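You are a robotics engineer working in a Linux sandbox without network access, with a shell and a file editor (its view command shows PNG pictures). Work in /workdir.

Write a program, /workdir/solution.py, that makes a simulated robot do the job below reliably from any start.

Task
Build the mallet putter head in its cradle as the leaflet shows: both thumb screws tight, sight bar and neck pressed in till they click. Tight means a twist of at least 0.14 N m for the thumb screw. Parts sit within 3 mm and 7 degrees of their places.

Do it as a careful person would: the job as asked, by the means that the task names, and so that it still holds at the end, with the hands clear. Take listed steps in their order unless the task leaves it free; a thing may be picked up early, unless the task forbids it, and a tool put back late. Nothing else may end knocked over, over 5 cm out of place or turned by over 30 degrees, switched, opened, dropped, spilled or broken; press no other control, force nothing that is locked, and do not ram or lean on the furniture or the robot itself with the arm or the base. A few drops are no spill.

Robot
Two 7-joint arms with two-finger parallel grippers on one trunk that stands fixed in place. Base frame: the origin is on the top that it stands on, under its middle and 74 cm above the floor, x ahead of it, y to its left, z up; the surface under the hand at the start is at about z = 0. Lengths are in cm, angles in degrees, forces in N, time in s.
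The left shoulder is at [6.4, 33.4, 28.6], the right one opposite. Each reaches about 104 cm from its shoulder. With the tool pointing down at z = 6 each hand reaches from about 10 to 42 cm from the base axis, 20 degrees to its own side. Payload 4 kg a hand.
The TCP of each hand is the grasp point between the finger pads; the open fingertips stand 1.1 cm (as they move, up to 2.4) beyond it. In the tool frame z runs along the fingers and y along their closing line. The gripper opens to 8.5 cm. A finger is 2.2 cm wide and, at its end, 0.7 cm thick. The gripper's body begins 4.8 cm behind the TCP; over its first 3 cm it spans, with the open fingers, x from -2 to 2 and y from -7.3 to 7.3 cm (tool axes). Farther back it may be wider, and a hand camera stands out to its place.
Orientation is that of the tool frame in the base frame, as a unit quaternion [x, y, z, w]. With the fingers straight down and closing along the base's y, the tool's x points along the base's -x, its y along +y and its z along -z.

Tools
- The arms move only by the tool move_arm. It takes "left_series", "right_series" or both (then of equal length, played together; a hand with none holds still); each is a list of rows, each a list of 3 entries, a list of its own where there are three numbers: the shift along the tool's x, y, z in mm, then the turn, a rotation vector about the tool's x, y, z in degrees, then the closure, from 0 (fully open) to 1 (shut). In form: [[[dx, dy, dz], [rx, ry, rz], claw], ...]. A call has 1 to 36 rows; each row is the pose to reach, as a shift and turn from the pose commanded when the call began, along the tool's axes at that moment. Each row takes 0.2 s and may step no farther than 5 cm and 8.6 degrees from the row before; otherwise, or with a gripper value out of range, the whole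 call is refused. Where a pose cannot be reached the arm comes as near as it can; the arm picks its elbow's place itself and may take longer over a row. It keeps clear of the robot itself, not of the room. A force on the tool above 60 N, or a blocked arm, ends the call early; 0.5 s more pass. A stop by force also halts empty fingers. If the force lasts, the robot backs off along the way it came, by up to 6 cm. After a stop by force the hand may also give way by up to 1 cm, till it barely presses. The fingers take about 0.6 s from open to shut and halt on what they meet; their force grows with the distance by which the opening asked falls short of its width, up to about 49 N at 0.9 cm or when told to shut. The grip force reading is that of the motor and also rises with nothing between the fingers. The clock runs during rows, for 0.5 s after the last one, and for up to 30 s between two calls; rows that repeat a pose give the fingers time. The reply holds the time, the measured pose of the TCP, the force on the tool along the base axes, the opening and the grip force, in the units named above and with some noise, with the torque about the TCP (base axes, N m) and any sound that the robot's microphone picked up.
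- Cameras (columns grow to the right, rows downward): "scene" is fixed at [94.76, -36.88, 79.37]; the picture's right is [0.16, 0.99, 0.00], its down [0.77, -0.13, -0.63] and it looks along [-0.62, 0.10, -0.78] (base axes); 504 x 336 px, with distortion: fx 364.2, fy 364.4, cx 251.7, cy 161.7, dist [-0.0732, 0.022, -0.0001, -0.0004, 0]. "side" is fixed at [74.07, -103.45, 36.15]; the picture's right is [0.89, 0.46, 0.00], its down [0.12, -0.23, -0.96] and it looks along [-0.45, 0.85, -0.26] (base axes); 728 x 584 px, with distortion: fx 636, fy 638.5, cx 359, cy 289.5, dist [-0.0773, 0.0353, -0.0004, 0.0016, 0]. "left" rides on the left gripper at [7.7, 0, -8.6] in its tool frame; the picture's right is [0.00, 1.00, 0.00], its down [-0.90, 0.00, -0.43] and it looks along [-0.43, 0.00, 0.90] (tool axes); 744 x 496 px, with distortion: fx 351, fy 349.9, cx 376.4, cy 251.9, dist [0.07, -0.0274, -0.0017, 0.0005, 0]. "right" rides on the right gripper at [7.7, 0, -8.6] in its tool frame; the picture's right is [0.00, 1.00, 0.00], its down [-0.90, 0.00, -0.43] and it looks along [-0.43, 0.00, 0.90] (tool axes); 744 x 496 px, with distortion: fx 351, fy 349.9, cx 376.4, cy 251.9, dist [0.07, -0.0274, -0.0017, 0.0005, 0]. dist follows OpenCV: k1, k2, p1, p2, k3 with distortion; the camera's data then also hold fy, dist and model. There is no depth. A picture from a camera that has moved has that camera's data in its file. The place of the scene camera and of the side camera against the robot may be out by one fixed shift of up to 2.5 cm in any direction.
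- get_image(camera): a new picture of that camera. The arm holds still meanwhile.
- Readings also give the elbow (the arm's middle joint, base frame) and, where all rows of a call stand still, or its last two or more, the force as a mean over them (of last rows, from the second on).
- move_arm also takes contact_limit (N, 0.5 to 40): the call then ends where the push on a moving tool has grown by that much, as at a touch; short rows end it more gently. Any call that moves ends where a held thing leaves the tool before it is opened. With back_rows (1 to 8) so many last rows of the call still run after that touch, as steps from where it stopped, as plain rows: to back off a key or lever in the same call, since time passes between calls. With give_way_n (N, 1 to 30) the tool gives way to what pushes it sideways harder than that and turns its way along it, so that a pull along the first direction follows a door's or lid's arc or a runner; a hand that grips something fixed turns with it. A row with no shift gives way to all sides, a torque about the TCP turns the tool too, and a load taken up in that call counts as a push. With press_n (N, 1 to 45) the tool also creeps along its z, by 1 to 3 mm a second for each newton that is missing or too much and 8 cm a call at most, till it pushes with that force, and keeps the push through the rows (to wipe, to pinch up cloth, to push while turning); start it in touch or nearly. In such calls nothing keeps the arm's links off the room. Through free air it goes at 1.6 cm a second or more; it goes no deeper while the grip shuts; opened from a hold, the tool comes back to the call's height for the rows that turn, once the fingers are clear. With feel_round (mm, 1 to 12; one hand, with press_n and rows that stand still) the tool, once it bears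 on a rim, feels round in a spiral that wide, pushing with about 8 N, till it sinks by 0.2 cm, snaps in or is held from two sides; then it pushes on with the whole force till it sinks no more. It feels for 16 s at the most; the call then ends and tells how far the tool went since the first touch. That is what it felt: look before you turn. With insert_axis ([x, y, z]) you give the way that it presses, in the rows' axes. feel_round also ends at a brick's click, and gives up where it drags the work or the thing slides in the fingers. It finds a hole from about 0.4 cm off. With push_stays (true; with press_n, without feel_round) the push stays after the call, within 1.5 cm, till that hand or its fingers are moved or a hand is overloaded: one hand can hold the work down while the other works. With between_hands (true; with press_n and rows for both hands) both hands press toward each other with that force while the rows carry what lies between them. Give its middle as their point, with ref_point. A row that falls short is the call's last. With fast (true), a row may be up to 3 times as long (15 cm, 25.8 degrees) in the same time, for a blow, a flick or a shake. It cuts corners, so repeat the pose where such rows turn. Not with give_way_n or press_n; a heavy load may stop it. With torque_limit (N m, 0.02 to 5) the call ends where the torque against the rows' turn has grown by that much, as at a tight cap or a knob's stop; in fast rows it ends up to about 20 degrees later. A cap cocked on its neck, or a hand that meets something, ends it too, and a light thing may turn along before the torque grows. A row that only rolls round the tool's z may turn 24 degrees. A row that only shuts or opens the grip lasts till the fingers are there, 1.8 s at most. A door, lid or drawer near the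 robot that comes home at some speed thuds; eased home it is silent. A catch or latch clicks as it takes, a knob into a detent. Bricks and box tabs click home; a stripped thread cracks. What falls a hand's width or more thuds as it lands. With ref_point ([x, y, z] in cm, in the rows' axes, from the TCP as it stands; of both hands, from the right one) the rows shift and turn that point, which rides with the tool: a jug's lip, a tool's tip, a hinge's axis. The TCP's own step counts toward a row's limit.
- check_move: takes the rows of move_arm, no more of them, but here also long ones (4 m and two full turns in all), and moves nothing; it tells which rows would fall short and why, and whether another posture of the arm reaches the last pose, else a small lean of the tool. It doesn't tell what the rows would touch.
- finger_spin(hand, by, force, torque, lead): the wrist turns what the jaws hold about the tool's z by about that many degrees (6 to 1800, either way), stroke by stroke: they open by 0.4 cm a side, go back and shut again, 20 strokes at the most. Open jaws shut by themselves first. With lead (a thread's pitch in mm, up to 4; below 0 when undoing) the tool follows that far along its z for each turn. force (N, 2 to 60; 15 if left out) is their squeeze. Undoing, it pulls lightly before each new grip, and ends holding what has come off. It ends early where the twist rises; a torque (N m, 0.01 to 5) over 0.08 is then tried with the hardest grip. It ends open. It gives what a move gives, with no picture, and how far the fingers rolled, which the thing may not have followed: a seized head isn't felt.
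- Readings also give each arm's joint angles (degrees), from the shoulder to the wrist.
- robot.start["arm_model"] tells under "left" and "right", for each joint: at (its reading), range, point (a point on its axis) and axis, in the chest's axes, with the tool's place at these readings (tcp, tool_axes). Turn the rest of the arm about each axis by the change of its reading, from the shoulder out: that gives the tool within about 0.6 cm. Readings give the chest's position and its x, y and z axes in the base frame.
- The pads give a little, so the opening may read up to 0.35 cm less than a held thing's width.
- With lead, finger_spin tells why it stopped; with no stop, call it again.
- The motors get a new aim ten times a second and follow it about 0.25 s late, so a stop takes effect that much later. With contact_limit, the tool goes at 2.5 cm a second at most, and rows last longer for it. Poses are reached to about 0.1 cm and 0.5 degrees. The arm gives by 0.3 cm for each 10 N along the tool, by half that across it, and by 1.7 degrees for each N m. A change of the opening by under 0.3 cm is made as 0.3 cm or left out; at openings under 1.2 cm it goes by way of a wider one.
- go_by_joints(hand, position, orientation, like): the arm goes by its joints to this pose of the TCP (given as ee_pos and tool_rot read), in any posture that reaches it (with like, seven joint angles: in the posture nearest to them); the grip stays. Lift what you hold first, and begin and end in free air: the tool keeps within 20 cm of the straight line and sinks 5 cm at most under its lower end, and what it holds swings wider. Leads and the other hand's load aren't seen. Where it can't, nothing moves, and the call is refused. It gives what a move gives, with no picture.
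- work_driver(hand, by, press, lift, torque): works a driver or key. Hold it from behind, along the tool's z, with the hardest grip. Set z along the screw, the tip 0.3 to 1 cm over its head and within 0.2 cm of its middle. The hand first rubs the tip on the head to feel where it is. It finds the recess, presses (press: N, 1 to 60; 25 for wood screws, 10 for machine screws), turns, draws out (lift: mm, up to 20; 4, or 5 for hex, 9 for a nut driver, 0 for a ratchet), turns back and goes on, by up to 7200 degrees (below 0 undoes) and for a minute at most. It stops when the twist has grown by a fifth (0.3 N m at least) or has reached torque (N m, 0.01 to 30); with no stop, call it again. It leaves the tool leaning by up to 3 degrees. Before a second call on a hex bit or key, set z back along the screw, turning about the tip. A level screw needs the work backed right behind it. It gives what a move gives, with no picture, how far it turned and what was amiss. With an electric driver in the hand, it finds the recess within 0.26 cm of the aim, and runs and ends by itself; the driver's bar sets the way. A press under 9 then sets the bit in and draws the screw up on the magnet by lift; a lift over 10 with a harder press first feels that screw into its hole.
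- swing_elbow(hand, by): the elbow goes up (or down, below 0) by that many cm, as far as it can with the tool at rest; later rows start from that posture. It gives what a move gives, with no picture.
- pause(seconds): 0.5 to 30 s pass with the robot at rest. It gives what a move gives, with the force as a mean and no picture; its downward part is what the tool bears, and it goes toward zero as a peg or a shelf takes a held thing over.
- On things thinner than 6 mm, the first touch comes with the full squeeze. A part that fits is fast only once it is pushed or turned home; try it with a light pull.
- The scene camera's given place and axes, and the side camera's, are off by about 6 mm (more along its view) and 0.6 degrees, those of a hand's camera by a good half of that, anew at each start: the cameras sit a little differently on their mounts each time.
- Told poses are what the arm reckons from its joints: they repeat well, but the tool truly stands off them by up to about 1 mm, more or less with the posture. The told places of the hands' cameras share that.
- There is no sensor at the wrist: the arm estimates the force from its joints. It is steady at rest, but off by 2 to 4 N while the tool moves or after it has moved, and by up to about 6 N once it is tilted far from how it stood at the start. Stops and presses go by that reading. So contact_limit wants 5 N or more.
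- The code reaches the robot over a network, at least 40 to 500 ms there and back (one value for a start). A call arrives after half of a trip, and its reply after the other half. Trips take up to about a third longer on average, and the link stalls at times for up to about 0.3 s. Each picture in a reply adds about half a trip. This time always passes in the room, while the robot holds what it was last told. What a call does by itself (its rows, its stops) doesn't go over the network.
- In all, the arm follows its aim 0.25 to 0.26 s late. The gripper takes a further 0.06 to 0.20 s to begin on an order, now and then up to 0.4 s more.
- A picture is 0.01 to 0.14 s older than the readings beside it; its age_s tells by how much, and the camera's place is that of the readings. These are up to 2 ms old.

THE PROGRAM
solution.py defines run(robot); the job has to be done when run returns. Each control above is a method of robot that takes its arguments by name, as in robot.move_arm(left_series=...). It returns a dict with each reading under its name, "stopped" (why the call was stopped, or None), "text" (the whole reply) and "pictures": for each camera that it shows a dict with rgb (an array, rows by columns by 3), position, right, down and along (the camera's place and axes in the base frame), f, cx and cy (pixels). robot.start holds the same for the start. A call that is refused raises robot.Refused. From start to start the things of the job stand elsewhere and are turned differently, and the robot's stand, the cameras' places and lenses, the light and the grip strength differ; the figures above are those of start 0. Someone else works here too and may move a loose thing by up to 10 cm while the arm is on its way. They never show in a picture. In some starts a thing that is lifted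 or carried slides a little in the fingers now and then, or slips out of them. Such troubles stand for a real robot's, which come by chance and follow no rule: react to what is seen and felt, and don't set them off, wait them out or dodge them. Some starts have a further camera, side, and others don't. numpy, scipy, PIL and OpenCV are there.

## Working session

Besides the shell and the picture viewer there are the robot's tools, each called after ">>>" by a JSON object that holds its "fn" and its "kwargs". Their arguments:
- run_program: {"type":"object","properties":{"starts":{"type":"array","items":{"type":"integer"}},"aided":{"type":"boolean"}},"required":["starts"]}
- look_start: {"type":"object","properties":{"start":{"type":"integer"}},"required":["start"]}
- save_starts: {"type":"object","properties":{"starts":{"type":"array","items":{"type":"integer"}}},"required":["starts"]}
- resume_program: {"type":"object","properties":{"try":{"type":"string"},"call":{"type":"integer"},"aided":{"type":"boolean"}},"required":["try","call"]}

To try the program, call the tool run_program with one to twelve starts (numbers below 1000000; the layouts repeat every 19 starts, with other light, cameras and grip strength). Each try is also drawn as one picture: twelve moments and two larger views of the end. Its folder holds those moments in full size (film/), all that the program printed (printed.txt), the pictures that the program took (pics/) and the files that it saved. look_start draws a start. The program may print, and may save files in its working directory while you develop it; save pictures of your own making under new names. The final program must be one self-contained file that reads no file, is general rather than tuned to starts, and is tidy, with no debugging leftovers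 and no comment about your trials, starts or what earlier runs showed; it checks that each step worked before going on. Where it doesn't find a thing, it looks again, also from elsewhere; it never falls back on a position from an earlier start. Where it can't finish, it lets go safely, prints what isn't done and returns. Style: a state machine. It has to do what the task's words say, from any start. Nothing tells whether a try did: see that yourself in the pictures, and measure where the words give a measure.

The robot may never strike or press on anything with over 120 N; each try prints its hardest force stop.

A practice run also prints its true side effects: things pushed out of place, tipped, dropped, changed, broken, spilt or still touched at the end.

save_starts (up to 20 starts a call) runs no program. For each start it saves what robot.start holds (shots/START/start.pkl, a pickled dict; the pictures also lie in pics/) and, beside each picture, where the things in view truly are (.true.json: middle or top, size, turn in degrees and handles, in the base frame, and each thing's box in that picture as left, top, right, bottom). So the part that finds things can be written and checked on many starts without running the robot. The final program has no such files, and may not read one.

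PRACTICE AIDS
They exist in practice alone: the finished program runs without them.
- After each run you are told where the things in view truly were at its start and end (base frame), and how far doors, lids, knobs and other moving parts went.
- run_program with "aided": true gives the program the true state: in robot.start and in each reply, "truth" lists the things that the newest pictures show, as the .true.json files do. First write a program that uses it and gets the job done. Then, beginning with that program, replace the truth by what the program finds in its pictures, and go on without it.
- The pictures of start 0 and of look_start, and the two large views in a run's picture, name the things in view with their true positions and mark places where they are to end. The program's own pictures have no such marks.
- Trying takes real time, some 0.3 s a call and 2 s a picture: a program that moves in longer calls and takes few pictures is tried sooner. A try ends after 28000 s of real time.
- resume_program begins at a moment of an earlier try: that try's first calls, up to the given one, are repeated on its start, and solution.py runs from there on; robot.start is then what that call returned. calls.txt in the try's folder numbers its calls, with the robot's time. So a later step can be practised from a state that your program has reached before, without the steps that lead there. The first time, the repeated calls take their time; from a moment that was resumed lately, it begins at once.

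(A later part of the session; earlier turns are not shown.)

```bash
cd /workdir; cat src/20_models.py src/30_view.py
```

```text
# ------------------------------------------------------------------------------------------------
# The things of the job
# ------------------------------------------------------------------------------------------------

class Pinch:
    """Where the pads may meet a part.  point: the middle between the two patches that they may
    touch; patch: half its width and height; axis: that of the part along which the jaws shut;
    width: that of the part there."""

    def __init__(self, point, patch, axis, width, cost=0.0):
        facing = {"x": turn(z=90), "y": turn(), "z": turn(x=90)}[axis]
        self.frame, self.patch = shift(*point) @ facing, patch
        self.width, self.cost = width, cost


class Kind:
    """A sort of thing.  colour: of the faces that point up.  rests: how it can lie on a flat top,
    the usual way first; it may be put down in the first few (stands).  spins: the turns that
    leave it looking the same.  sink: how deep the fingers set it into its seat."""

    def __init__(self, name, solid, colour, rests=(np.eye(4),), spins=(0,), pinches=(), sink=0.0,
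                 stands=1):
        self.name, self.solid, self.colour = name, solid, colour
        self.pinches, self.sink, self.stands = pinches, sink, stands
        self.spins = np.array([turn(z=spin) for spin in spins])
        self.round, self.grey = len(spins) > 4, colour in ("steel", "white")
        self.rests = []
        for rest in rests:
            corners, centre = apply(rest, solid.corners), apply(rest, solid.centre)
            self.rests.append(shift(-centre[0], -centre[1], -corners[:, 2].min()) @ rest)
        points = solid.edges()[0][:, 0]
        points = points[np.unique(np.round(points / 0.6), axis=0, return_index=True)[1]]
        self.balls = np.c_[points, np.zeros(len(points))]
        self.size = np.ptp(apply(self.rests[0], solid.corners), axis=0)

    def yaws(self, rest, step):
        """The turns worth telling apart when it lies like this."""
        if abs(rest[2, 2]) < 0.99:
            return range(0, 360, step)
        return [0] if self.round else range(0, 360 // len(self.spins), step)

    def alike(self, pose, model):
        """Of the poses that look like the pose, the one that is turned most like the model."""
        if self.round:
            turned = swung(model, 2, pose[:3, 2])
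            return pose_of(turned[:3, :3], pose[:3, 3])
        return min(pose @ self.spins, key=lambda other: difference(other, model)[1])

    def mismatch(self, pose, model):
        """Distance and angle between two poses, as far as they show."""
        middle = shift(*self.solid.centre)
        return difference(self.alike(pose, model) @ middle, model @ middle)


FRONT_POCKETS = ((-4.1, -1.8), (4.1, -1.8))
REAR_POCKETS = ((-3.1, 2.8), (3.1, 2.8))
SCREW_HOLES = ((-3.3, 0.5), (3.3, 0.5))
SOCKET = (4.0, -3.7)
BLOCK_SOCKET = (4.5, 3.9)
BLOCK_SLOT = (-5.0, 4.05)
BLOCK_HOLES = ((-6.0, -4.15), (-1.0, -4.15))
ALL_ROUND = range(0, 360, 15)


def keyed_square(half, x=0.0, y=0.0):
    return np.array([(1, -1), (1, 1), (-0.35, 1), (-1, 0.35), (-1, -1)]) * half + (x, y)


def weight_kind(name, colour):
    return Kind(name, Solid([rod(0.9, 0, 1.35), rod(0.61, 1.35, 2.15)], step=0.18), colour,
                (np.eye(4), turn(y=90), turn(y=180)), ALL_ROUND,
                [Pinch((0, 0, 1.8), (0.05, 0.35), "y", 1.22),
                 Pinch((0, 0, 0.9), (0.05, 0.45), "y", 1.8),
                 Pinch((0, 0, 1.075), (0.4, 0.4), "z", 2.15, 1.0)], sink=1.4, stands=2)


CRADLE = Kind("cradle", Solid(
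    [box(-7.19, 7.19, -6.68, 6.68, 0, 1.6, 0.8), box(-9.33, 9.33, -1.66, 0.67, 0, 0.45)]
    + [rod(0.46, 0.45, 0.8, x, -0.45) for x in (-8.43, 8.43)],
    [Prism(dee(5.7, -5.2, -1.3, 5.2, 2.8), 0.8, 1.6)]), "black")
CRADLE_RIM = [(x, y, 1.6) for t in np.linspace(-6, 6, 9) for x, y in ((t, 6), (t, -6), (6.5, t), (-6.5, t))]

LEAFLET = Kind("leaflet", Solid(
    [Prism([(-9.65, 0), (9.65, 0), (4.2, 26.5)], -21, 21, turn(y=90) @ turn(z=90))], step=1.0), "white")

BLOCK = Kind("parts block", Solid(
    [box(-9.5, 9.5, -6.5, 6.5, 0, 1.4, 0.3)],
    [box(-0.57, 0.57, -0.57, 0.57, 0.2, 1.4, frame=shift(*BLOCK_SOCKET)),
     box(-2.78, 2.78, -0.29, 0.29, 0.2, 1.4, frame=shift(*BLOCK_SLOT))]
    + [rod(0.33, 0.2, 1.4, *place) for place in BLOCK_HOLES]), "wood")

REST = Kind("crown rest", Solid(
    [box(-6.2, 6.2, 3.1, 4.1, 0, 1), box(-6.2, 6.2, -4.1, -3.1, 0, 1), box(-0.5, 0.5, -3.5, 3.5, 0, 0.6)]),
    "wood", spins=(0, 180))

BODY = Kind("mallet body", Solid(
    [Prism(dee(5.6, -4.42, -1.3, 5.1, 2.8), 0, 1.8), box(-5.6, 5.6, -5.1, -4.42, 0, 2.6, 0.2)],
    [box(-2.77, 2.77, -4.95, -4.39, 0.4, 2.6), box(-2.42, 2.42, -5.1, -4.95, 0.4, 2.6),
     box(-2.3, 2.3, -6, -3.5, 1.82, 3),
     box(-1.2, 1.2, -1.9, 2.7, 0.4, 1.8, 0.3), Prism(keyed_square(0.55, *SOCKET), 0.4, 1.8)]
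    + [rod(0.95, 0.4, 1.8, *place) for place in FRONT_POCKETS + REAR_POCKETS]
    + [rod(0.325, 0.5, 1.8, *place) for place in SCREW_HOLES]), "steel",
    pinches=[Pinch((x, -0.2, 1.2), (1, 0.6), "x", 4.4) for x in (-3.4, 3.4)], sink=0.8)

CROWN = Kind("crown plate", Solid(
    [Prism(dee(5.6, -4.32, -1.3, 5.08, 2.8), 0, 0.8)],
    [box(-1.51, 1.51, -2.21, 3.01, 0, 0.8, 0.15), box(3.41, 4.6, -4.4, -3.1, 0, 0.8)]
    + [rod(0.75, 0, 0.8, *place) for place in FRONT_POCKETS + REAR_POCKETS]
    + [rod(0.38, 0, 0.8, *place) for place in SCREW_HOLES]), "blue",
    pinches=[Pinch((x, -0.5, 0.45), (1, 0.35), "x", 4.09) for x in (-3.555, 3.555)]
    + [Pinch((0, 4.045, 0.45), (1, 0.35), "y", 2.07, 1.0)])

INSERT = Kind("face insert", Solid(
    [Prism([(2.7, 2.2), (-2.7, 2.2), *rectangle(-2.7, 2.7, 0, 2.2, 0.12)[8:]], -0.24, 0.24, turn(x=90))],
    step=0.1), "white", (np.eye(4), turn(x=90)), (0, 180),
    [Pinch((0, 0, 1.8), (1, 0.4), "y", 0.48), Pinch((0, 0, 1.7), (0.24, 0.5), "x", 5.4, 1.0)], sink=1.4)

BRASS = weight_kind("brass weight", "brass")

RED = weight_kind("red weight", "red")

SCREW = Kind("thumb screw", Solid([rod(0.3, 0, 1.1), rod(0.99, 1.1, 2.05)], step=0.18), "steel",
             (np.eye(4), turn(y=90), turn(y=180), turn(y=57.5)), ALL_ROUND,
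             [Pinch((0, 0, 1.6), (0.05, 0.45), "y", 2.0), Pinch((0, 0, 0.55), (0.05, 0.5), "y", 0.6, 0.3)],
             sink=0.8, stands=2)

BAR = Kind("sight bar", Solid([box(-1.45, 1.45, -2.55, 2.55, 0, 1, 0.1)],
                              [box(-0.1, 0.1, -2.42, 2.42, 0.97, 1)], step=0.18), "white",
           (np.eye(4), turn(y=90), turn(y=180)), (0, 180),
           [Pinch((0, 0, 0.6), (1, 0.4), "x", 2.9), Pinch((0, 0, 0.6), (1, 0.4), "y", 5.1)],
           sink=0.4, stands=2)

HOSEL = shift(-0.09, -1.31, 5.0) @ turn(y=20)
NECK = Kind("putter neck", Solid(
    [Prism(keyed_square(0.5), 0, 1.8), box(-0.66, 0.66, -0.67, 0.67, 1.8, 4.8),
     box(-0.66, 0.66, -1.97, 0.67, 4.23, 5.21), rod(0.6, 0, 3.1, frame=HOSEL)],
    [rod(0.46, 3.07, 3.1, frame=HOSEL)], step=0.18), "steel",
    (turn(y=-90), turn(x=-90), turn(y=81), turn(x=70.7)),
    pinches=[Pinch((0, -0.65, 4.7), (0.64, 0.5), "y", 2.7),
             Pinch((0, 0, 4.5), (0.6, 0.7), "x", 1.4, 1.0),
             Pinch((0, -1.7, 4.6), (0.25, 0.35), "x", 1.4, 1.5),
             Pinch((0, 0, 2.9), (0.6, 1.0), "y", 1.4, 0.7),
             Pinch((0.64, -1.31, 7.0), (0.1, 0.8), "y", 1.22, 2.0)], sink=1.8)

STOCK = {CRADLE: 1, BLOCK: 1, BODY: 1, CROWN: 1, REST: 1, BRASS: 2, RED: 2, BAR: 1, NECK: 1, SCREW: 2,
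         INSERT: 1}
CARRIERS = [CRADLE, BLOCK, BODY, CROWN, REST]
LIKELY, CLEAR, SURE = 0.42, 0.57, 0.66
FIRM = (0.5, 0.5, 0.02, 0.02, 0.02, 12)
SHAKY = (0.3, 0.3, 0.03, 6, 6, 8)
LOOSE = (0.5, 0.5, 0.5, 8, 8, 12)

POLE = Solid([rod(4.9, 0, 8), box(-12, 7.5, -3.3, 3.3, 7.5, 11.5),
              rod(2.4, 0, 120, frame=shift(0.5, 0, 10) @ turn(y=-16))])
BASE_CLEARANCE = 5.9
ARM_BASE = Solid([rod(4.8, 0, 2.9), rod(BASE_CLEARANCE, 2.9, 14)])


class Thing:
    """matches: how well the points on its edges agreed with the pictures; colour: how well that did.
    scale: their pixels to the cm.  spread: how freely it was fitted; FIRM where it lies flat on
    something, SHAKY in a hole, and LOOSE otherwise.  footing: how far it seemed to float or be sunk."""

    def __init__(self, kind, pose, spread=FIRM):
        self.kind, self.solid, self.pose, self.spread = kind, kind.solid, pose, spread
        self.matches, self.colour, self.scale, self.footing = np.zeros(1), 0.0, 0.0, 0.0
        self.seated = self.held = False

    def adopt(self, reading):
        self.pose, self.spread = reading.pose, reading.spread
        self.matches, self.colour, self.scale = reading.matches, reading.colour, reading.scale

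    @property
    def centre(self):
        return apply(self.pose, self.solid.centre)

    @property
    def edges(self):
        return self.matches.mean()

    @property
    def score(self):
        return np.sqrt(self.edges * max(self.colour, 0.0))

    @property
    def usual(self):
        """Whether it lies the usual way up."""
        return angle_between(self.pose[2, :3], self.kind.rests[0][2, :3]) < 35

    @property
    def merit(self):
        """For choosing between readings of one picture: how many edges it explains, how well edges
        and colour agree, and doubts about its footing and unusual ways of lying seen from afar."""
        doubt = 0.5 * np.clip(self.footing - 0.12, 0, 0.25) + (0 if self.usual else 0.6 / max(self.scale, 1))
        return np.log(np.maximum([len(self.matches), self.edges, self.colour], 0.05)) @ (0.35, 0.45, 0.25) - doubt

    def height(self, places):
        """How high it stands at the places (x, y); -inf beside it."""
        back = inverse(self.pose)
        starts = apply(back, lifted(places, 20.0))
        return 20 - self.solid.hit(starts, np.tile(-back[:3, 2], (len(starts), 1)))

    def gap(self, other):
        """How far it is from another thing; below zero where they cut into each other."""
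        return min(a.solid.distance(apply(inverse(a.pose) @ b.pose, points)).min()
                   for a, b in ((self, other), (other, self))
                   for points in [np.vstack([b.solid.centre, b.solid.edges()[0][:, 0]])])

    def overlaps(self, other, margin=-0.2):
        return self.gap(other) < margin

# ------------------------------------------------------------------------------------------------
# Pictures, and measuring by edges
# ------------------------------------------------------------------------------------------------

HUES = (("green", 0, 0), ("grey", 0.13, 0.14), ("grey", 0.18, 0.07), ("grey", 0.08, 0.2),
        ("grey", 0.23, 0.02), ("tan", 0.34, -0.15), ("tan", 0.33, -0.08), ("tan", 0.25, -0.11),
        ("yellow", 0.35, -0.68), ("yellow", 0.25, -0.45), ("yellow", 0.12, -0.3), ("red", 0.65, 0.05),
        ("red", 1.2, 0.05), ("blue", -0.15, 0.58), ("blue", 0, 0.38))
COLOURS = {"mat": (["green"], -9, 9), "black": (["grey"], -9, 0.2), "steel": (["grey"], -9, 9),
           "white": (["grey"], -0.45, 9), "wood": (["tan"], -9, 9), "brass": (["yellow", "tan"], -9, 9),
           "red": (["red"], -9, 9), "blue": (["blue"], -9, 9), "print": (["grey", "blue"], -9, 9)}
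HORIZON = 1000.0
GLOBE = unit([way for way in itertools.product((-1, 0, 1), repeat=3) if any(way)])


def sample(image, pixels):
    pixels = np.asarray(pixels, np.float32)
    count = pixels.size // 2
    grid = np.zeros((count // 1024 + 1, 1024, 2), np.float32)
    grid.reshape(-1, 2)[:count] = pixels.reshape(-1, 2)
    values = cv2.remap(image, grid, None, cv2.INTER_LINEAR, borderMode=cv2.BORDER_REPLICATE)
    return values.reshape((-1,) + image.shape[2:])[:count].reshape(pixels.shape[:-1] + image.shape[2:])


class Lens:
    """Where a hand's camera is told to sit on the tool, and how it truly sits off that."""

    def __init__(self):
        self.mount, self.error = MOUNT, np.eye(4)


class View:
    """A picture of a hand's camera, the tool's pose as read before it, and balls round the arms."""

    def __init__(self, picture, lens, reading, opening, blinds):
        self.rgb, self.lens = np.asarray(picture["rgb"]), lens
        self.reading, self.opening, self.blinds = reading, opening, blinds
        axes = np.array([picture["right"], picture["down"], picture["along"]], float).T
        self.told = pose_of(Rotation.from_matrix(axes).as_matrix(), picture["position"])
        self.focal = np.array([picture["f"], picture.get("fy", picture["f"])], float)
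        self.middle = np.array([picture["cx"], picture["cy"]], float)
        self.distortion = np.array(picture.get("dist", np.zeros(5)), float)
        self.image = cv2.GaussianBlur(self.rgb.astype(np.float32), (0, 0), 0.7)

    def free(self):
        """For each pixel, how far the camera sees before the robot may be in the way."""
        blinds = [(0.0, apply(self.tool, prism.corners)) for prism in finger_prisms(self.opening)]
        blinds += [(prism.distance(self.eye), prism.corners) for prism in POLE.add]
        blinds += [(np.linalg.norm(ball[:3] - self.eye) - ball[3], ball[:3] + ball[3] * GLOBE)
                   for ball in self.blinds]
        free = np.full(self.rgb.shape[:2], HORIZON, np.float32)
        for distance, corners in sorted(blinds, key=lambda blind: -blind[0]):
            self.paint(free, corners, float(distance))
        free[:2] = free[-14:] = free[:, :2] = free[:, -2:] = 0
        return cv2.erode(free, np.ones((7, 7), np.uint8))

    def clear(self):
        """The pixels that show nothing of the robot."""
        return self.free >= HORIZON

    def colours(self):
        """Each pixel's hue and the log of its brightness, judged against the mat.  The fringes
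        that blur lays round strong colours count as mat, and the veil round glaring spots is taken off."""
        logs = np.log(cv2.GaussianBlur(self.image, (0, 0), 0.7) + 6)
        red, blue, light = logs[..., 0] - logs[..., 1], logs[..., 2] - logs[..., 1], logs[..., 1]
        green = self.clear & (red < -0.05) & (blue < 0) & (red + blue < -0.25)
        if green.sum() > 500:
            red, blue, light = (plane - np.median(plane[green]) for plane in (red, blue, light))
        else:
            red, blue, light = red + 0.14, blue + 0.2, light - np.median(light)
        glaring = (self.image.min(-1) > 225).astype(np.float32)
        veil = cv2.GaussianBlur(glaring, (0, 0), 7) * (1 - glaring)
        red, blue = red - 0.16 * veil, blue - 0.2 * veil
        nearest = np.argmin([(red - r) ** 2 + (blue - b) ** 2 for _, r, b in HUES], axis=0)
        strength = np.hypot(red, blue)
        nearest[strength < 0.45 * cv2.dilate(strength * (strength > 0.6), np.ones((9, 9), np.uint8))] = 0
        return nearest.astype(np.uint8), light

    def coloured(self, colour):
        hues, darkest, lightest = COLOURS[colour]
        nearest, light = self.colours
        return np.array([name in hues for name, _, _ in HUES])[nearest] & (light > darkest) & (light < lightest)

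    def typical_light(self, points):
        pixels = self.project(points)
        pixels = pixels[self.shows(pixels)]
        return np.median(sample(self.colours[1], pixels)) if len(pixels) else np.inf

    @property
    def tool(self):
        return self.told @ inverse(self.lens.mount)

    @property
    def pose(self):
        return self.told @ self.lens.error

    @property
    def eye(self):
        return self.pose[:3, 3]

    def project(self, points):
        local = apply(inverse(self.pose), points)
        plane = np.clip(local[..., :2] / np.maximum(local[..., 2:], 0.5), -1.5, 1.5)
        x, y = plane[..., 0], plane[..., 1]
        square = np.minimum(x * x + y * y, 2.2)
        k1, k2, p1, p2, k3 = self.distortion
        gain = 1 + square * (k1 + square * (k2 + square * k3))
        bent = np.stack([x * gain + 2 * p1 * x * y + p2 * (square + 2 * x * x),
                         y * gain + p1 * (square + 2 * y * y) + 2 * p2 * x * y], -1)
        return np.where(local[..., 2:] > 0.5, bent * self.focal + self.middle, -1000.0)

    def rays(self, pixels):
        plane = (np.asarray(pixels, float).reshape(-1, 1, 2) - self.middle) / self.focal
        if len(plane):
            plane = cv2.undistortPoints(plane, np.eye(3), self.distortion)
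        return unit(np.c_[plane[:, 0], np.ones(len(plane))] @ self.pose[:3, :3].T)

    def on_plane(self, pixels, height):
        rays = self.rays(pixels)
        return self.eye + rays * ((height - self.eye[2]) / np.minimum(rays[:, 2], -0.05))[:, None]

    def scale(self, point):
        """Pixels to the cm at a point."""
        return self.focal[0] / max(apply(inverse(self.pose), point)[2], 1.0)

    def shows(self, pixels, distances=HORIZON):
        column, row = np.moveaxis(np.rint(pixels).astype(int), -1, 0)
        rows, columns = self.free.shape
        return self.free[np.clip(row, 0, rows - 1), np.clip(column, 0, columns - 1)] >= distances

    def share_shown(self, thing):
        return self.shows(self.project(apply(thing.pose, thing.kind.balls[:, :3]))).mean()

    def paint(self, mask, corners, value=1):
        """Fills in the picture of a convex body."""
        corners = corners[apply(inverse(self.pose), corners)[:, 2] > 0.5]
        if len(corners) > 16:
            pixels = self.project(corners)
        elif len(corners) > 2:
            shares = np.linspace(0, 1, 5)[:, None, None, None]
            pixels = self.project(shares * corners + (1 - shares) * corners[:, None]).reshape(-1, 2)
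        else:
            return
        hull = cv2.convexHull(np.rint(pixels * 16).astype(np.int32))
        cv2.fillConvexPoly(mask, hull, value, shift=4)

    def silhouette(self, solid, pose):
        mask = np.zeros(self.rgb.shape[:2], np.uint8)
        for prism in solid.add:
            self.paint(mask, apply(pose, prism.corners))
        for prism in solid.cut:
            if not prism.low:
                self.paint(mask, apply(pose, prism.corners[len(prism.outline):]), 0)
        return mask

    def hidden(self, points, things):
        hidden = np.zeros(len(points), bool)
        for thing in things:
            back = inverse(thing.pose)
            if not hidden.all():
                hidden[~hidden] = thing.solid.hides(apply(back, points[~hidden]), apply(back, self.eye))
        return hidden

    def model_edges(self, solid, pose, others=()):
        """The edges that should show: points of the solid, their pixels, and normals there."""
        points, tangents = solid.visible_edges(apply(inverse(pose), self.eye))
        world = apply(pose, points)
        pixels = self.project(world)
        along = self.project(world + 0.02 * tangents @ pose[:3, :3].T) - pixels
        if solid is PADS:
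            seen = pixels[:, 1] < len(self.rgb) - 4
        else:
            seen = self.shows(pixels, np.linalg.norm(world - self.eye, axis=1))
        seen &= np.linalg.norm(along, axis=1) > 0.05
        seen[seen] = ~self.hidden(world[seen], others)
        along = unit(along[seen])
        return points[seen], pixels[seen], np.c_[along[:, 1], -along[:, 0]]

    def find_edges(self, pixels, normals, reach):
        """The offset to the likeliest edge along each normal, and the strength of that edge."""
        steps = np.arange(-reach - 1.5, reach + 1.51, 0.5)
        line = pixels[:, None] + steps[:, None] * normals[:, None]
        along = normals[:, None, ::-1] * (-1.2, 1.2)
        profile = sum(sample(self.image, line + side * along) for side in (-1, 0, 1)) / 3
        change = profile[:, 2:] - profile[:, :-2]
        grey = change.mean(-1, keepdims=True)
        slope = np.linalg.norm(grey + 2.5 * (change - grey), axis=-1)
        slope /= np.sqrt(profile[:, 1:-1].mean((1, 2))[:, None] / 100 + 0.15)
        left, middle, right = slope[:, :-2], slope[:, 1:-1], slope[:, 2:]
        offsets = steps[2:-2]
        merit = np.where((middle >= left) & (middle > right), middle / (middle + 25), 0)
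        best = np.argmax(merit * np.exp(-0.7 * (offsets / reach) ** 2), axis=1)
        rows = np.arange(len(pixels))
        left, middle, right = left[rows, best], middle[rows, best], right[rows, best]
        fine = 0.25 * (right - left) / np.maximum(2 * middle - left - right, 1e-6)
        return offsets[best] + np.clip(fine, -0.25, 0.25), np.where(merit[rows, best] > 0, middle, 0)

    def match_edges(self, pixels, normals, slack=1.0):
        """From 0 to 1, how clearly the picture has an edge within slack of each pixel."""
        offsets, strength = self.find_edges(pixels, normals, 2 * slack)
        return edge_trust(strength) / (1 + (offsets / slack) ** 4)

    def bears_out(self, thing, others):
        """How well the picture shows the edges of a thing, above all those that the others lack."""
        _, pixels, normals = self.model_edges(thing.solid, thing.pose, others)
        known = np.vstack([self.model_edges(other.solid, other.pose)[1] for other in others])
        weights = 0.1 + (np.linalg.norm(pixels[:, None] - known, axis=-1).min(1, initial=9) > 3)
        return self.match_edges(pixels, normals) @ weights / (weights.sum() + 0.1)


def edge_trust(strength):
    return np.clip((strength - 3) / 12, 0, 1)


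def fit_edges(things, views, spread, reaches, others=(), axes=np.eye(3), lens=None):
    """Moves the things as one body till their edges lie on those of the pictures, and gives for
    each point on these edges how well it then agrees, from 0 to 1.

    spread: how far they may be off along and about the axes.  reaches: how far (pixels) edges are
    sought in each round.  others: things that may hide them.  With a lens, its error is found as
    well, from the things and from the pads of the open hand.
    """
    stiffness = 1 / np.r_[spread, [0.4] * 3 + [0.5] * 3 if lens else [1e-6] * 6] ** 2
    moved = np.zeros(12)
    for reach in reaches:
        found = []
        for view, thing in itertools.product(views, things + [None] * bool(lens)):
            points, pixels, normals = view.model_edges(PADS, view.tool) if thing is None else view.model_edges(
                thing.solid, thing.pose, [other for other in (*things, *others) if other is not thing])
            if len(points) > 3:
                offsets, strength = view.find_edges(pixels, normals, reach)
                found.append((view, thing, points, pixels + offsets[:, None] * normals, normals,
                              edge_trust(strength)))
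        if not found:
            return np.zeros(1)
        trust = np.concatenate([entry[-1] for entry in found])
        for width in (0.6 * reach, 0.4 * reach, 0.25 * reach):
            centre = things[0].centre if things else np.zeros(3)
            rows, gaps = [], []
            for view, thing, points, targets, normals, _ in found:
                world, camera = apply(thing.pose if thing else view.tool, points), view.pose
                local = apply(inverse(camera), world)
                slope = normals * view.focal / local[:, 2:]
                slope = np.c_[slope, -(slope * local[:, :2]).sum(1) / local[:, 2]]
                push = slope @ camera[:3, :3].T * bool(thing)
                rows.append(np.c_[push @ axes, np.radians(cross(world - centre, push)) @ axes,
                                  -slope, -np.radians(cross(local, slope))])
                gaps.append(((targets - view.project(world)) * normals).sum(1))
            rows, gaps = np.vstack(rows), np.concatenate(gaps)
            weights = trust / (1 + (gaps / width) ** 2) ** 2 / (2 * width) ** 2
            step = np.linalg.solve(rows.T @ (rows * weights[:, None]) + np.diag(stiffness),
                                   rows.T @ (weights * gaps) - stiffness * moved)
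            moved += step
            motion = shift(*centre + axes @ step[:3]) @ turn(*axes @ step[3:6]) @ shift(*-centre)
            for thing in things:
                thing.pose = motion @ thing.pose
            if lens:
                lens.error = lens.error @ shift(*step[6:9]) @ turn(*step[9:])
    return trust / (1 + gaps ** 4)


def reaches_for(error, scale):
    """Rounds of an edge fit that may start so many cm off, at so many pixels to the cm."""
    return np.r_[np.geomspace(max(error * scale, 3), 2, 4), 2]


def climb(rate, low, high, scatter):
    """The numbers between low and high that rate best, by a random search that narrows down."""
    generator = np.random.default_rng(0)
    guesses = generator.uniform(low, high, (6000, len(low)))
    for share in (1.0, 0.5, 0.25):
        best = guesses[np.argsort(-rate(guesses))[:60]]
        guesses = np.repeat(best, 25, 0) + share * generator.normal(0, scatter, (1500, len(low)))
    return guesses[np.argmax(rate(guesses))]


def calibrate_by_pads(views):
    """Finds the error of a lens from where it shows the pads of the open hand."""
    view, lens = views[0], views[0].lens
    lens.mount, lens.error = mean_pose([inverse(each.reading) @ each.told for each in views]), np.eye(4)
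    grey = cv2.GaussianBlur(np.log(np.mean([each.image for each in views], (0, 3)) + 6), (0, 0), 1.5)
    slopes = np.dstack(np.gradient(grey)[::-1])
    points, _, normals = view.model_edges(PADS, view.tool)

    def rate(offsets):
        pixels = view.project(apply(view.tool, points) - (offsets @ view.told[:3, :3].T)[:, None])
        return np.sqrt(np.abs((sample(slopes, pixels) * normals).sum(-1))).sum(-1)

    lens.error = shift(*climb(rate, (-1, -1, -1.5), (1, 1, 1.5), (0.06, 0.06, 0.12)))
    fit_edges([], views, [1] * 6, (5, 3, 2, 2), lens=lens)
```

```bash
cd /workdir; cat src/40_find.py
```

```text
# ------------------------------------------------------------------------------------------------
# The scene: what stands where
# ------------------------------------------------------------------------------------------------

WORK_DEPTH = 38.0
WIDE_MARGIN, NARROW_MARGIN = 1.5, 0.3
CELL = 0.35
TABLE = np.stack(np.meshgrid(np.arange(-12, 82, CELL), np.arange(-72, 62, CELL)), -1)
NECK_BERTHS = [flat(*BLOCK_SOCKET, 0.2, yaw) for yaw in (0, 90, 180, 270)]
BERTHS = {INSERT: [shift(*BLOCK_SLOT, 0.2)],
          NECK: [berth @ shift(z=0.6) @ turn(*lean) @ shift(z=-0.6)
                 for berth in NECK_BERTHS for lean in ((0, 0), (5, 0), (4, 4))],
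          SCREW: [shift(*place, 0.3) for place in BLOCK_HOLES]}


def sharpest(views, point, count):
    """The views that show a point largest."""
    views = [view for view in views if view.shows(view.project(point))]
    return sorted(views, key=lambda view: np.linalg.norm(view.eye - point))[:count]


def blobs(image, size):
    return cv2.GaussianBlur(image, (0, 0), size) - cv2.GaussianBlur(image, (0, 0), 2 * size)


class Scene:
    """The things on the table, as far as they are known.  phantoms: those that were not there
    when they were looked at again.  bases: where the arms stand on it.  margin: how far to keep
    from tall things."""

    def __init__(self):
        self.things, self.phantoms, self.bases, self.margin = [], [], [], WIDE_MARGIN
        self.table = np.zeros(TABLE.shape[:2], bool)
        self.mat = np.zeros(TABLE.shape[:2], np.float32)

    def all(self, kind):
        return [thing for thing in self.things if thing.kind is kind]

    def first(self, kind):
        return next(iter(self.all(kind)), None)

    def missing(self):
        return [kind for kind, count in STOCK.items() if len(self.all(kind)) < count]

    def wanted(self, kind):
        """How many of the kind are still to be seen clearly."""
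        return STOCK[kind] - sum(thing.seated or thing.score > CLEAR for thing in self.all(kind))

    def loose(self):
        return [thing for thing in self.things if thing.kind.pinches and not thing.seated]

    def refutes(self, reading):
        """Whether a dim reading is no better than one there that has proved false."""
        return any(phantom.kind is reading.kind and np.linalg.norm(phantom.centre - reading.centre) < 2
                   and reading.score < CLEAR and reading.scale < 1.1 * phantom.scale
                   for phantom in self.phantoms)

    def around(self, thing, reach):
        return [other for other in self.things if other is not thing and other.kind is not LEAFLET
                and np.linalg.norm(other.centre - thing.centre)
                < other.solid.radius + thing.solid.radius + reach]

    def berths(self, kind):
        """The poses of a thing of this kind in the holes of the parts block."""
        return [block.pose @ berth for block in self.all(BLOCK) for berth in BERTHS.get(kind, ())]

    def in_block(self, thing):
        return any(difference(berth, thing.pose)[0] < 0.7 for berth in self.berths(thing.kind))

    def depth(self, points):
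        """How far points are behind the cradle, towards the wall."""
        cradle = self.first(CRADLE)
        return apply(inverse(cradle.pose), points)[..., 1] if cradle else np.zeros(points.shape[:-1])

    def height(self, places, kind):
        """How high the things that could carry one of this kind stand at the places (x, y)."""
        heights = np.zeros(places.shape[:-1])
        carriers = CARRIERS[:CARRIERS.index(kind) if kind in CARRIERS else None]
        for thing in self.things:
            if thing.seated or thing.kind in carriers and not thing.held:
                near = np.linalg.norm(places - thing.centre[:2], axis=-1) < thing.solid.radius
                if near.any():
                    heights[near] = np.maximum(heights[near], thing.height(places[near]))
        return heights

    def gap(self, balls, ignore=()):
        """For each set of balls (pose, ball, 4), the least gap to the table and what is on it.
        Gaps over 2 count as 2.  The wall behind the leaflet counts as well."""
        centres, radii = balls[..., :3].reshape(-1, 3), balls[..., 3].reshape(-1)
        gaps = np.minimum(centres[:, 2] - radii, 2.0)
        solids = [(thing.solid, thing.pose, self.margin * (thing.kind is LEAFLET))
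                  for thing in self.things if thing not in ignore]
        solids += [(POLE, np.eye(4), self.margin / 2)] + [(ARM_BASE, shift(*base), 0) for base in self.bases]
        for solid, pose, margin in solids:
            corners = apply(pose, solid.corners)
            near = np.flatnonzero(centres[:, 2] - radii < corners[:, 2].max() + 2 + margin)
            for axis in (0, 1):
                reach = radii[near] + 2 + margin
                near = near[(centres[near, axis] + reach > corners[:, axis].min())
                            & (centres[near, axis] - reach < corners[:, axis].max())]
            if len(near):
                distance = solid.distance(apply(inverse(pose), centres[near]))
                gaps[near] = np.minimum(gaps[near], distance - radii[near] - margin)
        gaps = np.minimum(gaps, WORK_DEPTH - self.depth(centres) - radii)
        return gaps.reshape(balls.shape[:2]).min(1)

    def note_mat(self, views):
        """Keeps track of the cells where the bare mat shows.  The table is convex, and reaches as
        far as its mat has been seen."""
        votes = sum(sample(np.where(view.coloured("mat"), 1, -1).astype(np.float32) * view.clear,
                           view.project(lifted(TABLE, 0.0))) for view in views)
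        self.mat = np.where(np.abs(votes) > 0.5, 0.6 * self.mat + votes, self.mat)
        cells = cv2.erode((votes > 0.5).astype(np.uint8), np.ones((7, 7), np.uint8)) | self.table
        if cells.any():
            self.table = cv2.fillConvexPoly(cells, cv2.convexHull(cv2.findNonZero(cells)), 1) > 0

    def room(self, but):
        """For each cell of the table, how far it is to anything but that thing and the bare mat."""
        def fill(prisms, pose, value):
            for prism in prisms:
                outline = (apply(pose, prism.corners)[:, :2] - TABLE[0, 0]) / CELL
                cv2.fillConvexPoly(bare, cv2.convexHull(np.rint(outline).astype(np.int32)), value)

        bare = cv2.medianBlur((self.table & (self.mat >= 0)).astype(np.uint8), 5)
        fill([rod(but.solid.radius + 1, 0, 1)], shift(*but.centre), 1)
        fill(POLE.add[:2], np.eye(4), 0)
        for thing in self.things:
            if thing is not but:
                fill(thing.solid.add, thing.pose, 0)
        return CELL * cv2.distanceTransform(bare, cv2.DIST_L2, 5)

    def evidence(self, view, colour, but=None):
        """For each pixel 1 if it has the colour, -1 if it has another, and 0 if that tells
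        nothing.  What known things show of themselves never counts for the colour."""
        plain = np.where(view.coloured(colour), 1, -1).astype(np.float32)
        evidence = plain.copy()
        for thing in sorted(self.things, key=lambda thing: CARRIERS.index(thing.kind) if thing.kind in CARRIERS else 9):
            cover = view.silhouette(thing.solid, thing.pose)
            if thing is but or not cover.any():
                continue
            area = cv2.dilate(cover, np.ones((17, 17) if thing.kind is LEAFLET else (5, 5), np.uint8)) > 0
            own = area & view.coloured(thing.kind.colour)
            if thing.kind is CRADLE:
                top = view.silhouette(Solid(CRADLE.solid.add[:1]), thing.pose) > 0
                grey, light = view.coloured("steel"), view.colours[1]
                evidence[area & grey & ~top] = 0
                evidence[top & grey & (light < view.typical_light(apply(thing.pose, CRADLE_RIM)) + 0.5)] = -1
            elif thing.kind is BODY:
                evidence[own & (plain > 0)] = 0
            elif thing.kind in CARRIERS:
                evidence[cover > 0] = plain[cover > 0]
                evidence[own] = -1
            else:
                evidence[area if thing.kind is LEAFLET else own] = 0
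        return evidence * view.clear


class Search:
    """Looks for things of one kind in some views; but: a known thing that is sought anew."""

    def __init__(self, scene, kind, views, but=None):
        self.scene, self.kind, self.views, self.but = scene, kind, views, but
        self.evidence = {view: scene.evidence(view, kind.colour, but) for view in views}

    def places(self):
        """Where there is about the right amount of the kind's colour, likeliest first."""
        kind = self.kind
        points = lifted(TABLE, self.scene.height(TABLE, kind) + kind.size[2].clip(0, 2) * 0.6)
        total, weights = np.zeros(TABLE.shape[:2]), np.full(TABLE.shape[:2], 1e-9)
        for view, evidence in self.evidence.items():
            values = sample(evidence, view.project(points))
            weight = np.abs(values) * (40 / np.linalg.norm(points - view.eye, axis=-1)) ** 4
            total, weights = total + weight * (values > 0), weights + weight
        size = max(0.4 * kind.solid.radius, 0.7) / CELL
        footprint = np.zeros((101, 101), np.float32)
        for prism in kind.solid.add:
            outline = apply(kind.rests[0], prism.corners)[:, :2] / CELL + 50
            cv2.fillConvexPoly(footprint, cv2.convexHull(np.rint(outline).astype(np.int32)), 1)
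        response = blobs((total / weights).astype(np.float32), size) / blobs(footprint, size).max()
        peaks = response >= cv2.dilate(response, np.ones((2 * int(size) + 1,) * 2, np.uint8))
        peaks &= (response > 0.25) & (weights > 0.1) & self.scene.table & (self.scene.depth(points) < 32)
        for base in self.scene.bases:
            peaks &= np.linalg.norm(TABLE - base[:2], axis=-1) > 6.5
        return TABLE[peaks][np.argsort(np.abs(np.log(response[peaks])))]

    def outline_match(self, pose, views, patches, place, cell):
        """How well the outline of the thing, shifted to its best place, matches the patches of
        colour that the views show round the place; and the pose so shifted.  Grey sides count
        for little, as they may mirror the mat."""
        height, total = apply(pose, self.kind.solid.centre)[2], 0
        for view, patch in zip(views, patches):
            whole, top = np.zeros((2, 45, 45), np.uint8)
            for prism in self.kind.solid.add:
                rays = apply(pose, prism.corners) - view.eye
                shadow = view.eye + rays * (height - view.eye[2]) / rays[:, 2:]
                outline = np.rint(16 * ((shadow[:, :2] - place) / cell + 22)).astype(np.int32)
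                cv2.fillConvexPoly(whole, cv2.convexHull(outline), 1, shift=4)
                cv2.fillConvexPoly(top, cv2.convexHull(outline[rays[:, 2] >= np.median(rays[:, 2])]), 1, shift=4)
            inside = top + 0.2 * whole if self.kind.grey else whole
            ring = cv2.dilate(whole, np.ones((5, 5), np.uint8)) - whole
            template = (inside / inside.sum() - ring / ring.sum()).astype(np.float32)
            total = total + cv2.matchTemplate(patch, template, cv2.TM_CCORR) / len(views) / 2
        _, score, _, best = cv2.minMaxLoc(total)
        return score, shift(*cell * (np.array(best) - 9)) @ pose

    def outlines(self, place, count):
        """The resting poses near a place whose outlines match the colour best; each way of lying
        gets its turn before a second guess at another."""
        kind, cell = self.kind, self.kind.solid.radius / 13
        offsets = cell * np.stack(np.meshgrid(*[np.arange(-31, 32)] * 2), -1)
        ground = self.scene.height(place + offsets[23:40:4, 23:40:4], kind).round(1)
        levels = np.unique(np.quantile(ground, (0.1, 0.6, 1), method="nearest"))
        views, ranked = sharpest(self.views, np.r_[place, 1.0], 2), []
        for level, rest in itertools.product(levels if views else (), kind.rests):
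            points = lifted(place + offsets, level + apply(rest, kind.solid.centre)[2])
            patches = [sample(self.evidence[view], view.project(points)) for view in views]
            matches = [self.outline_match(flat(*place, level, yaw) @ rest, views, patches, place, cell)
                       for yaw in kind.yaws(rest, 12)]
            chosen = []
            for score, pose in sorted(matches, key=lambda match: -match[0]):
                if score > 0.3 and len(chosen) < 4 and all(kind.mismatch(pose, other)[1] > 25 for other in chosen):
                    ranked.append((score - 0.06 * len(chosen), pose))
                    chosen.append(pose)
        ranked.sort(key=lambda match: -match[0])
        return [pose for score, pose in ranked[:count] if score > ranked[0][0] - 0.3]

    def leaning(self, pose):
        """The pose, lowered on to whatever is under it so that its middle comes lowest."""
        centre = apply(pose, self.kind.solid.centre)
        points = apply(pose, self.kind.balls[:, :3]) - centre
        ground = self.scene.height(centre[:2] + 0.9 * points[:, :2], self.kind)
        height, slope_x, slope_y = linprog(
            [1, 0, 0], -np.c_[np.ones(len(points)), points[:, :2]], points[:, 2] - ground,
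            bounds=[(0, None), (-0.7, 0.7), (-0.7, 0.7)]).x
        lean = swung(shift(*centre[:2], height), 2, (-slope_x, -slope_y, 1))
        return lean @ shift(*-centre) @ pose

    def grounded(self, pose, eye):
        """The pose, moved along the line of sight till it touches what is under it."""
        centre, points = apply(pose, self.kind.solid.centre), apply(pose, self.kind.balls[:, :3])
        ground = self.scene.height(0.1 * centre[:2] + 0.9 * points[:, :2], self.kind)
        return shift(*(centre - eye) * (points[:, 2] - ground).min() / (eye - centre)[2]) @ pose

    def tipped(self, thing, lean):
        """The thing's pose if it shows in the same place, but leans by these angles."""
        middle = shift(*thing.solid.centre)
        eye = min((view.eye for view in self.views), key=lambda eye: np.linalg.norm(eye - thing.centre))
        return self.grounded(thing.pose @ middle @ turn(*lean) @ inverse(middle), eye)

    def agreement(self, pose, views, others):
        """How well the colour fills the outline of the thing at this pose, and ends there."""
        inner, outer = [], []
        for view in views:
            pixels = view.project(apply(pose, self.kind.solid.corners))
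            low, high = pixels.min(0), pixels.max(0)
            step = max((high - low).max() / 40, 1.0)
            grid = np.stack(np.meshgrid(*[np.arange(a - 4 * step, b + 4 * step, step)
                                          for a, b in zip(low, high)]), -1)
            rays = view.rays(grid)
            depths = [thing.solid.hit(apply(inverse(thing.pose), view.eye[None]),
                                      rays @ thing.pose[:3, :3]).reshape(grid.shape[:2])
                      for thing in [Thing(self.kind, pose)] + others]
            inside = np.isfinite(depths[0]) & (depths[0] <= np.min(depths, axis=0) + 0.1)
            near = cv2.dilate(inside.astype(np.uint8), np.ones((7, 7), np.uint8)) > 0
            values = sample(self.evidence[view], grid)
            over = view.eye + depths[0][inside, None] * rays[inside.ravel()] + 0.1 * UP
            upward = np.clip(10 * self.kind.solid.distance(apply(inverse(pose), over)), 0.2, 1)
            inner.append(np.maximum(values[inside], -upward if self.kind.grey else -1))
            outer.append(values[near & np.isinf(depths[0])])
        inner, outer = np.concatenate(inner), np.concatenate(outer)
        return (inner.sum() / (0.7 * np.abs(inner).sum() + 0.3 * len(inner) + 1)
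                - outer.sum() / (0.7 * np.abs(outer).sum() + 0.3 * len(outer) + 1)) / 2

    def measure(self, pose, spread, error):
        """The thing near a pose that may be off by so many cm, fitted to the edges and rated."""
        thing = Thing(self.kind, pose, spread)
        views = sharpest(self.views, thing.centre, 3)
        if views:
            others = [other for other in self.scene.around(thing, 0.5) if other is not self.but]
            thing.scale = views[0].scale(thing.centre)
            thing.matches = fit_edges([thing], views, spread, reaches_for(error, thing.scale), others)
            if spread is LOOSE:
                thing.pose = self.grounded(thing.pose, views[0].eye)
                thing.matches = fit_edges([thing], views, (0.5, 0.5, 0.04, 3, 3, 5), (3, 2, 2), others)
            if self.kind not in CARRIERS:
                thing.footing = abs(min([apply(thing.pose, thing.solid.corners)[:, 2].min()] + [
                    thing.gap(other) for other in others if other.seated or other.kind in CARRIERS]))
            shown = max(view.share_shown(thing) for view in views)
            thing.colour = self.agreement(thing.pose, views, others) * np.interp(shown, (0.3, 0.75), (0, 1))
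        return thing

    def in_berths(self, place=None):
        """Readings of the holes of the parts block that are meant for the kind, or of those near a place."""
        return [self.measure(pose, SHAKY if self.kind is NECK else FIRM, 0.4) for pose in self.scene.berths(self.kind)
                if place is None or np.linalg.norm(pose[:2, 3] - place) < self.kind.solid.radius]

    def examine(self, place):
        """The best reading of what lies at a place."""
        kind, error = self.kind, 0.25 + 0.09 * self.kind.solid.radius
        best = max(self.in_berths(place) + [Thing(kind, shift(*place))], key=lambda thing: thing.merit)
        if best.score > SURE:
            return best
        found = [self.measure(pose, FIRM, error) for pose in self.outlines(place, 4 if kind in CARRIERS else 9)]
        found.sort(key=lambda thing: -thing.merit)
        best = max(found[:1] + [best], key=lambda thing: thing.merit)
        if kind.pinches and found:
            usual = [thing for thing in found if thing.usual][:1]
            starts = [pose for thing in dict.fromkeys(found[:2] + usual) for pose in [self.leaning(thing.pose)]
                      if kind.mismatch(pose, thing.pose)[1] > 6]
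            if kind is BAR and best.edges < 0.75:
                starts += [self.tipped(thing, lean) for thing in usual
                           for lean in ((0, 25), (0, -25), (15, 0), (-15, 0))]
            for pose in starts + [best.pose] * (kind in (CROWN, BAR)):
                thing = self.measure(pose, LOOSE, error)
                if thing.merit > best.merit + (0.02 if kind is CROWN else 0.04):
                    best = thing
        return best

    def candidates(self, wanted):
        """Readings of the likely places, till enough of them are beyond doubt."""
        found = self.in_berths()
        for place in self.places()[:wanted + 8]:
            sure = [thing for thing in found if thing.score > SURE]
            if len(sure) >= wanted:
                break
            if not any(np.linalg.norm(thing.centre[:2] - place) < self.kind.solid.radius for thing in sure):
                found.append(self.examine(place))
        return [thing for thing in found if thing.score > LIKELY]


def find_things(scene, views):
    """Adds to the scene the missing things that the views show, large ones first.  A thing that
    has been seen only dimly gives way to a better find."""
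    scene.note_mat(views)
    groups = [[kind] for kind in CARRIERS] + [[kind for kind in STOCK if kind not in CARRIERS]]
    for kinds in groups:
        found = [thing for kind in kinds if scene.wanted(kind)
                 for thing in Search(scene, kind, views).candidates(scene.wanted(kind))]
        added = []
        for thing in sorted(found, key=lambda thing: -thing.score - 0.01 * thing.solid.radius):
            rivals = added + scene.all(thing.kind) + [other for other in scene.loose() if other.score > thing.score
                                                      and other.kind not in CARRIERS and thing.kind not in CARRIERS]
            if scene.refutes(thing) or any(thing.overlaps(other) for other in rivals):
                continue
            if thing.kind not in scene.missing():
                weakest = min(scene.all(thing.kind), key=lambda other: other.score + other.seated)
                if weakest.seated or weakest.score > min(CLEAR, thing.score - 0.05):
                    continue
                scene.things.remove(weakest)
            added.append(thing)
            scene.things.append(thing)
        if kinds == [CRADLE]:
            if CRADLE in scene.missing():
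                return
            if not scene.first(LEAFLET):
                scene.things.append(find_leaflet(scene, views))


def review_things(scene, views, point):
    """Measures anew the loose things round a point, and forgets those that are not there."""
    view = views[-1]
    for thing in sorted(scene.things, key=lambda thing: -thing.solid.radius):
        if (thing.seated or thing.held or thing.kind is LEAFLET or view.share_shown(thing) < 0.7
                or not view.shows(view.project(thing.centre))
                or np.linalg.norm(thing.centre - point) > 15 + thing.solid.radius):
            continue
        search = Search(scene, thing.kind, views, thing)
        fresh = search.measure(thing.pose, thing.spread, 0.4)
        if fresh.score < SURE or fresh.scale > 1.25 * thing.scale:
            fresh = max(fresh, search.examine(thing.centre[:2]), key=lambda reading: reading.merit)
        if fresh.score < LIKELY:
            thing.scale = view.scale(thing.centre)
            scene.things.remove(thing)
            scene.phantoms.append(thing)
        elif fresh.scale > 0.8 * thing.scale or np.linalg.norm(fresh.centre - thing.centre) > 0.5:
            thing.adopt(fresh)


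class Imprint:
    """The edges of a thing just where one picture shows them, and where it does not, as the model
    has them.  It stands in for the thing's solid."""

    def __init__(self, thing, view, others, centre):
        points, pixels, normals = view.model_edges(thing.solid, thing.pose)
        offsets, strength = view.find_edges(pixels, normals, 2.5)
        world = apply(thing.pose, points)
        plain = (edge_trust(strength) > 0.3) & ~view.hidden(world, others)
        pixels = pixels + (plain * offsets)[:, None] * normals
        depths = np.linalg.norm(world - view.eye, axis=1)[:, None]
        here, beside = (apply(inverse(thing.pose), view.eye + depths * view.rays(at))
                        for at in (pixels, pixels + normals[:, ::-1] * (-1, 1)))
        self.points, self.tangents, self.centre = here, unit(beside - here), centre

    def visible_edges(self, _):
        return self.points, self.tangents


class Hold:
    """A part in the fingers.  pose: the part's in the tool frame."""

    def __init__(self, kind, pose, view, others):
        """view: a picture taken as the jaws have just shut.  others: things that may hide the part."""
        self.kind, self.pads = kind, shift(z=tip_reach(view.opening) - 0.4)
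        part = self.fit(kind.solid, pose, view, (0.15, 0.03, 0.04, 1, 2, 1), others)
        self.pose = inverse(view.tool) @ part.pose
        self.imprint = Imprint(part, view, others, (inverse(self.pose) @ self.pads)[:3, 3])

    def fit(self, solid, pose, view, spread, others=()):
        part = Thing(self.kind, view.tool @ pose)
        part.solid = solid
        fit_edges([part], [view], spread, reaches_for(0.2, view.scale(part.centre)), others, view.tool[:3, :3])
        return part

    def support(self, part, view, doubt):
        """How many points of the imprint the picture bears out at the part's pose, less a doubt
        about a long slide.  Edges that run along the pads tell little about that."""
        _, pixels, normals = view.model_edges(self.imprint, part.pose)
        distance, angle = difference(inverse(self.pose) @ self.pads, inverse(part.pose) @ view.tool @ self.pads)
        return (view.match_edges(pixels, normals, 1.6) @ (0.15 + np.abs(normals[:, 1]))
                - doubt * ((distance / 0.4) ** 2 + (angle / 8) ** 2))

    def follow(self, view, knocked):
        """Finds out from a later picture whether the part has slid between the pads, and how.
        That takes less proof when the part has knocked against something."""
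        doubt, widest = (0.25, 20) if knocked else (1.0, 10)
        starts = [self.pads @ shift(*-drop * view.tool[2, :3] * (1, 0, 1)) @ turn(y=angle) @ inverse(self.pads)
                  @ self.pose for drop in (0, 0.3, -0.3 if knocked else 0.6) for angle in range(-widest, widest + 1, 5)]
        firm = self.fit(self.imprint, self.pose, view, (0.02, 0.02, 0.02, 0.3, 0.3, 0.3))
        slid = max((self.fit(self.imprint, start, view, (0.12, 0.02, 0.25, 1, 5, 1)) for start in starts),
                   key=lambda part: self.support(part, view, doubt))
        held = self.support(firm, view, 0.0)
        if self.support(slid, view, doubt) > held + doubt * (2 + 0.05 * held):
            self.pose = inverse(view.tool) @ slid.pose


def find_leaflet(scene, views):
    """The leaflet stands behind the cradle: print within the rim of its front, and none without."""
    front = shift(y=-9.65) @ turn(x=-27.6)
    along, up = np.linspace(-20, 20, 15), np.linspace(1, 22, 6)
    inside = apply(front, [(x, 0, 0.8) for x in along] + [(x, 0, z) for x in (-20.2, 20.2) for z in up])
    outside = np.vstack([[(x, -10.8, 0) for x in along],
                         apply(front, [(x, 0, z) for x in (-22, 22) for z in up])])
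    points, signs = np.vstack([inside, outside]), np.repeat([1, -1], len(inside))
    maps = [(view, scene.evidence(view, "print")) for view in views]
    cradle = scene.first(CRADLE).pose

    def rate(guesses):
        world = carried([cradle @ flat(x, y, 0, yaw) for x, y, yaw in guesses], np.c_[points, signs])
        return sum(sample(evidence, view.project(world[..., :3])) @ signs for view, evidence in maps)

    x, y, yaw = climb(rate, (-30, 15, -30), (30, 40, 30), (3, 0.8, 2))
    return Thing(LEAFLET, cradle @ flat(x, y, 0, yaw))
```

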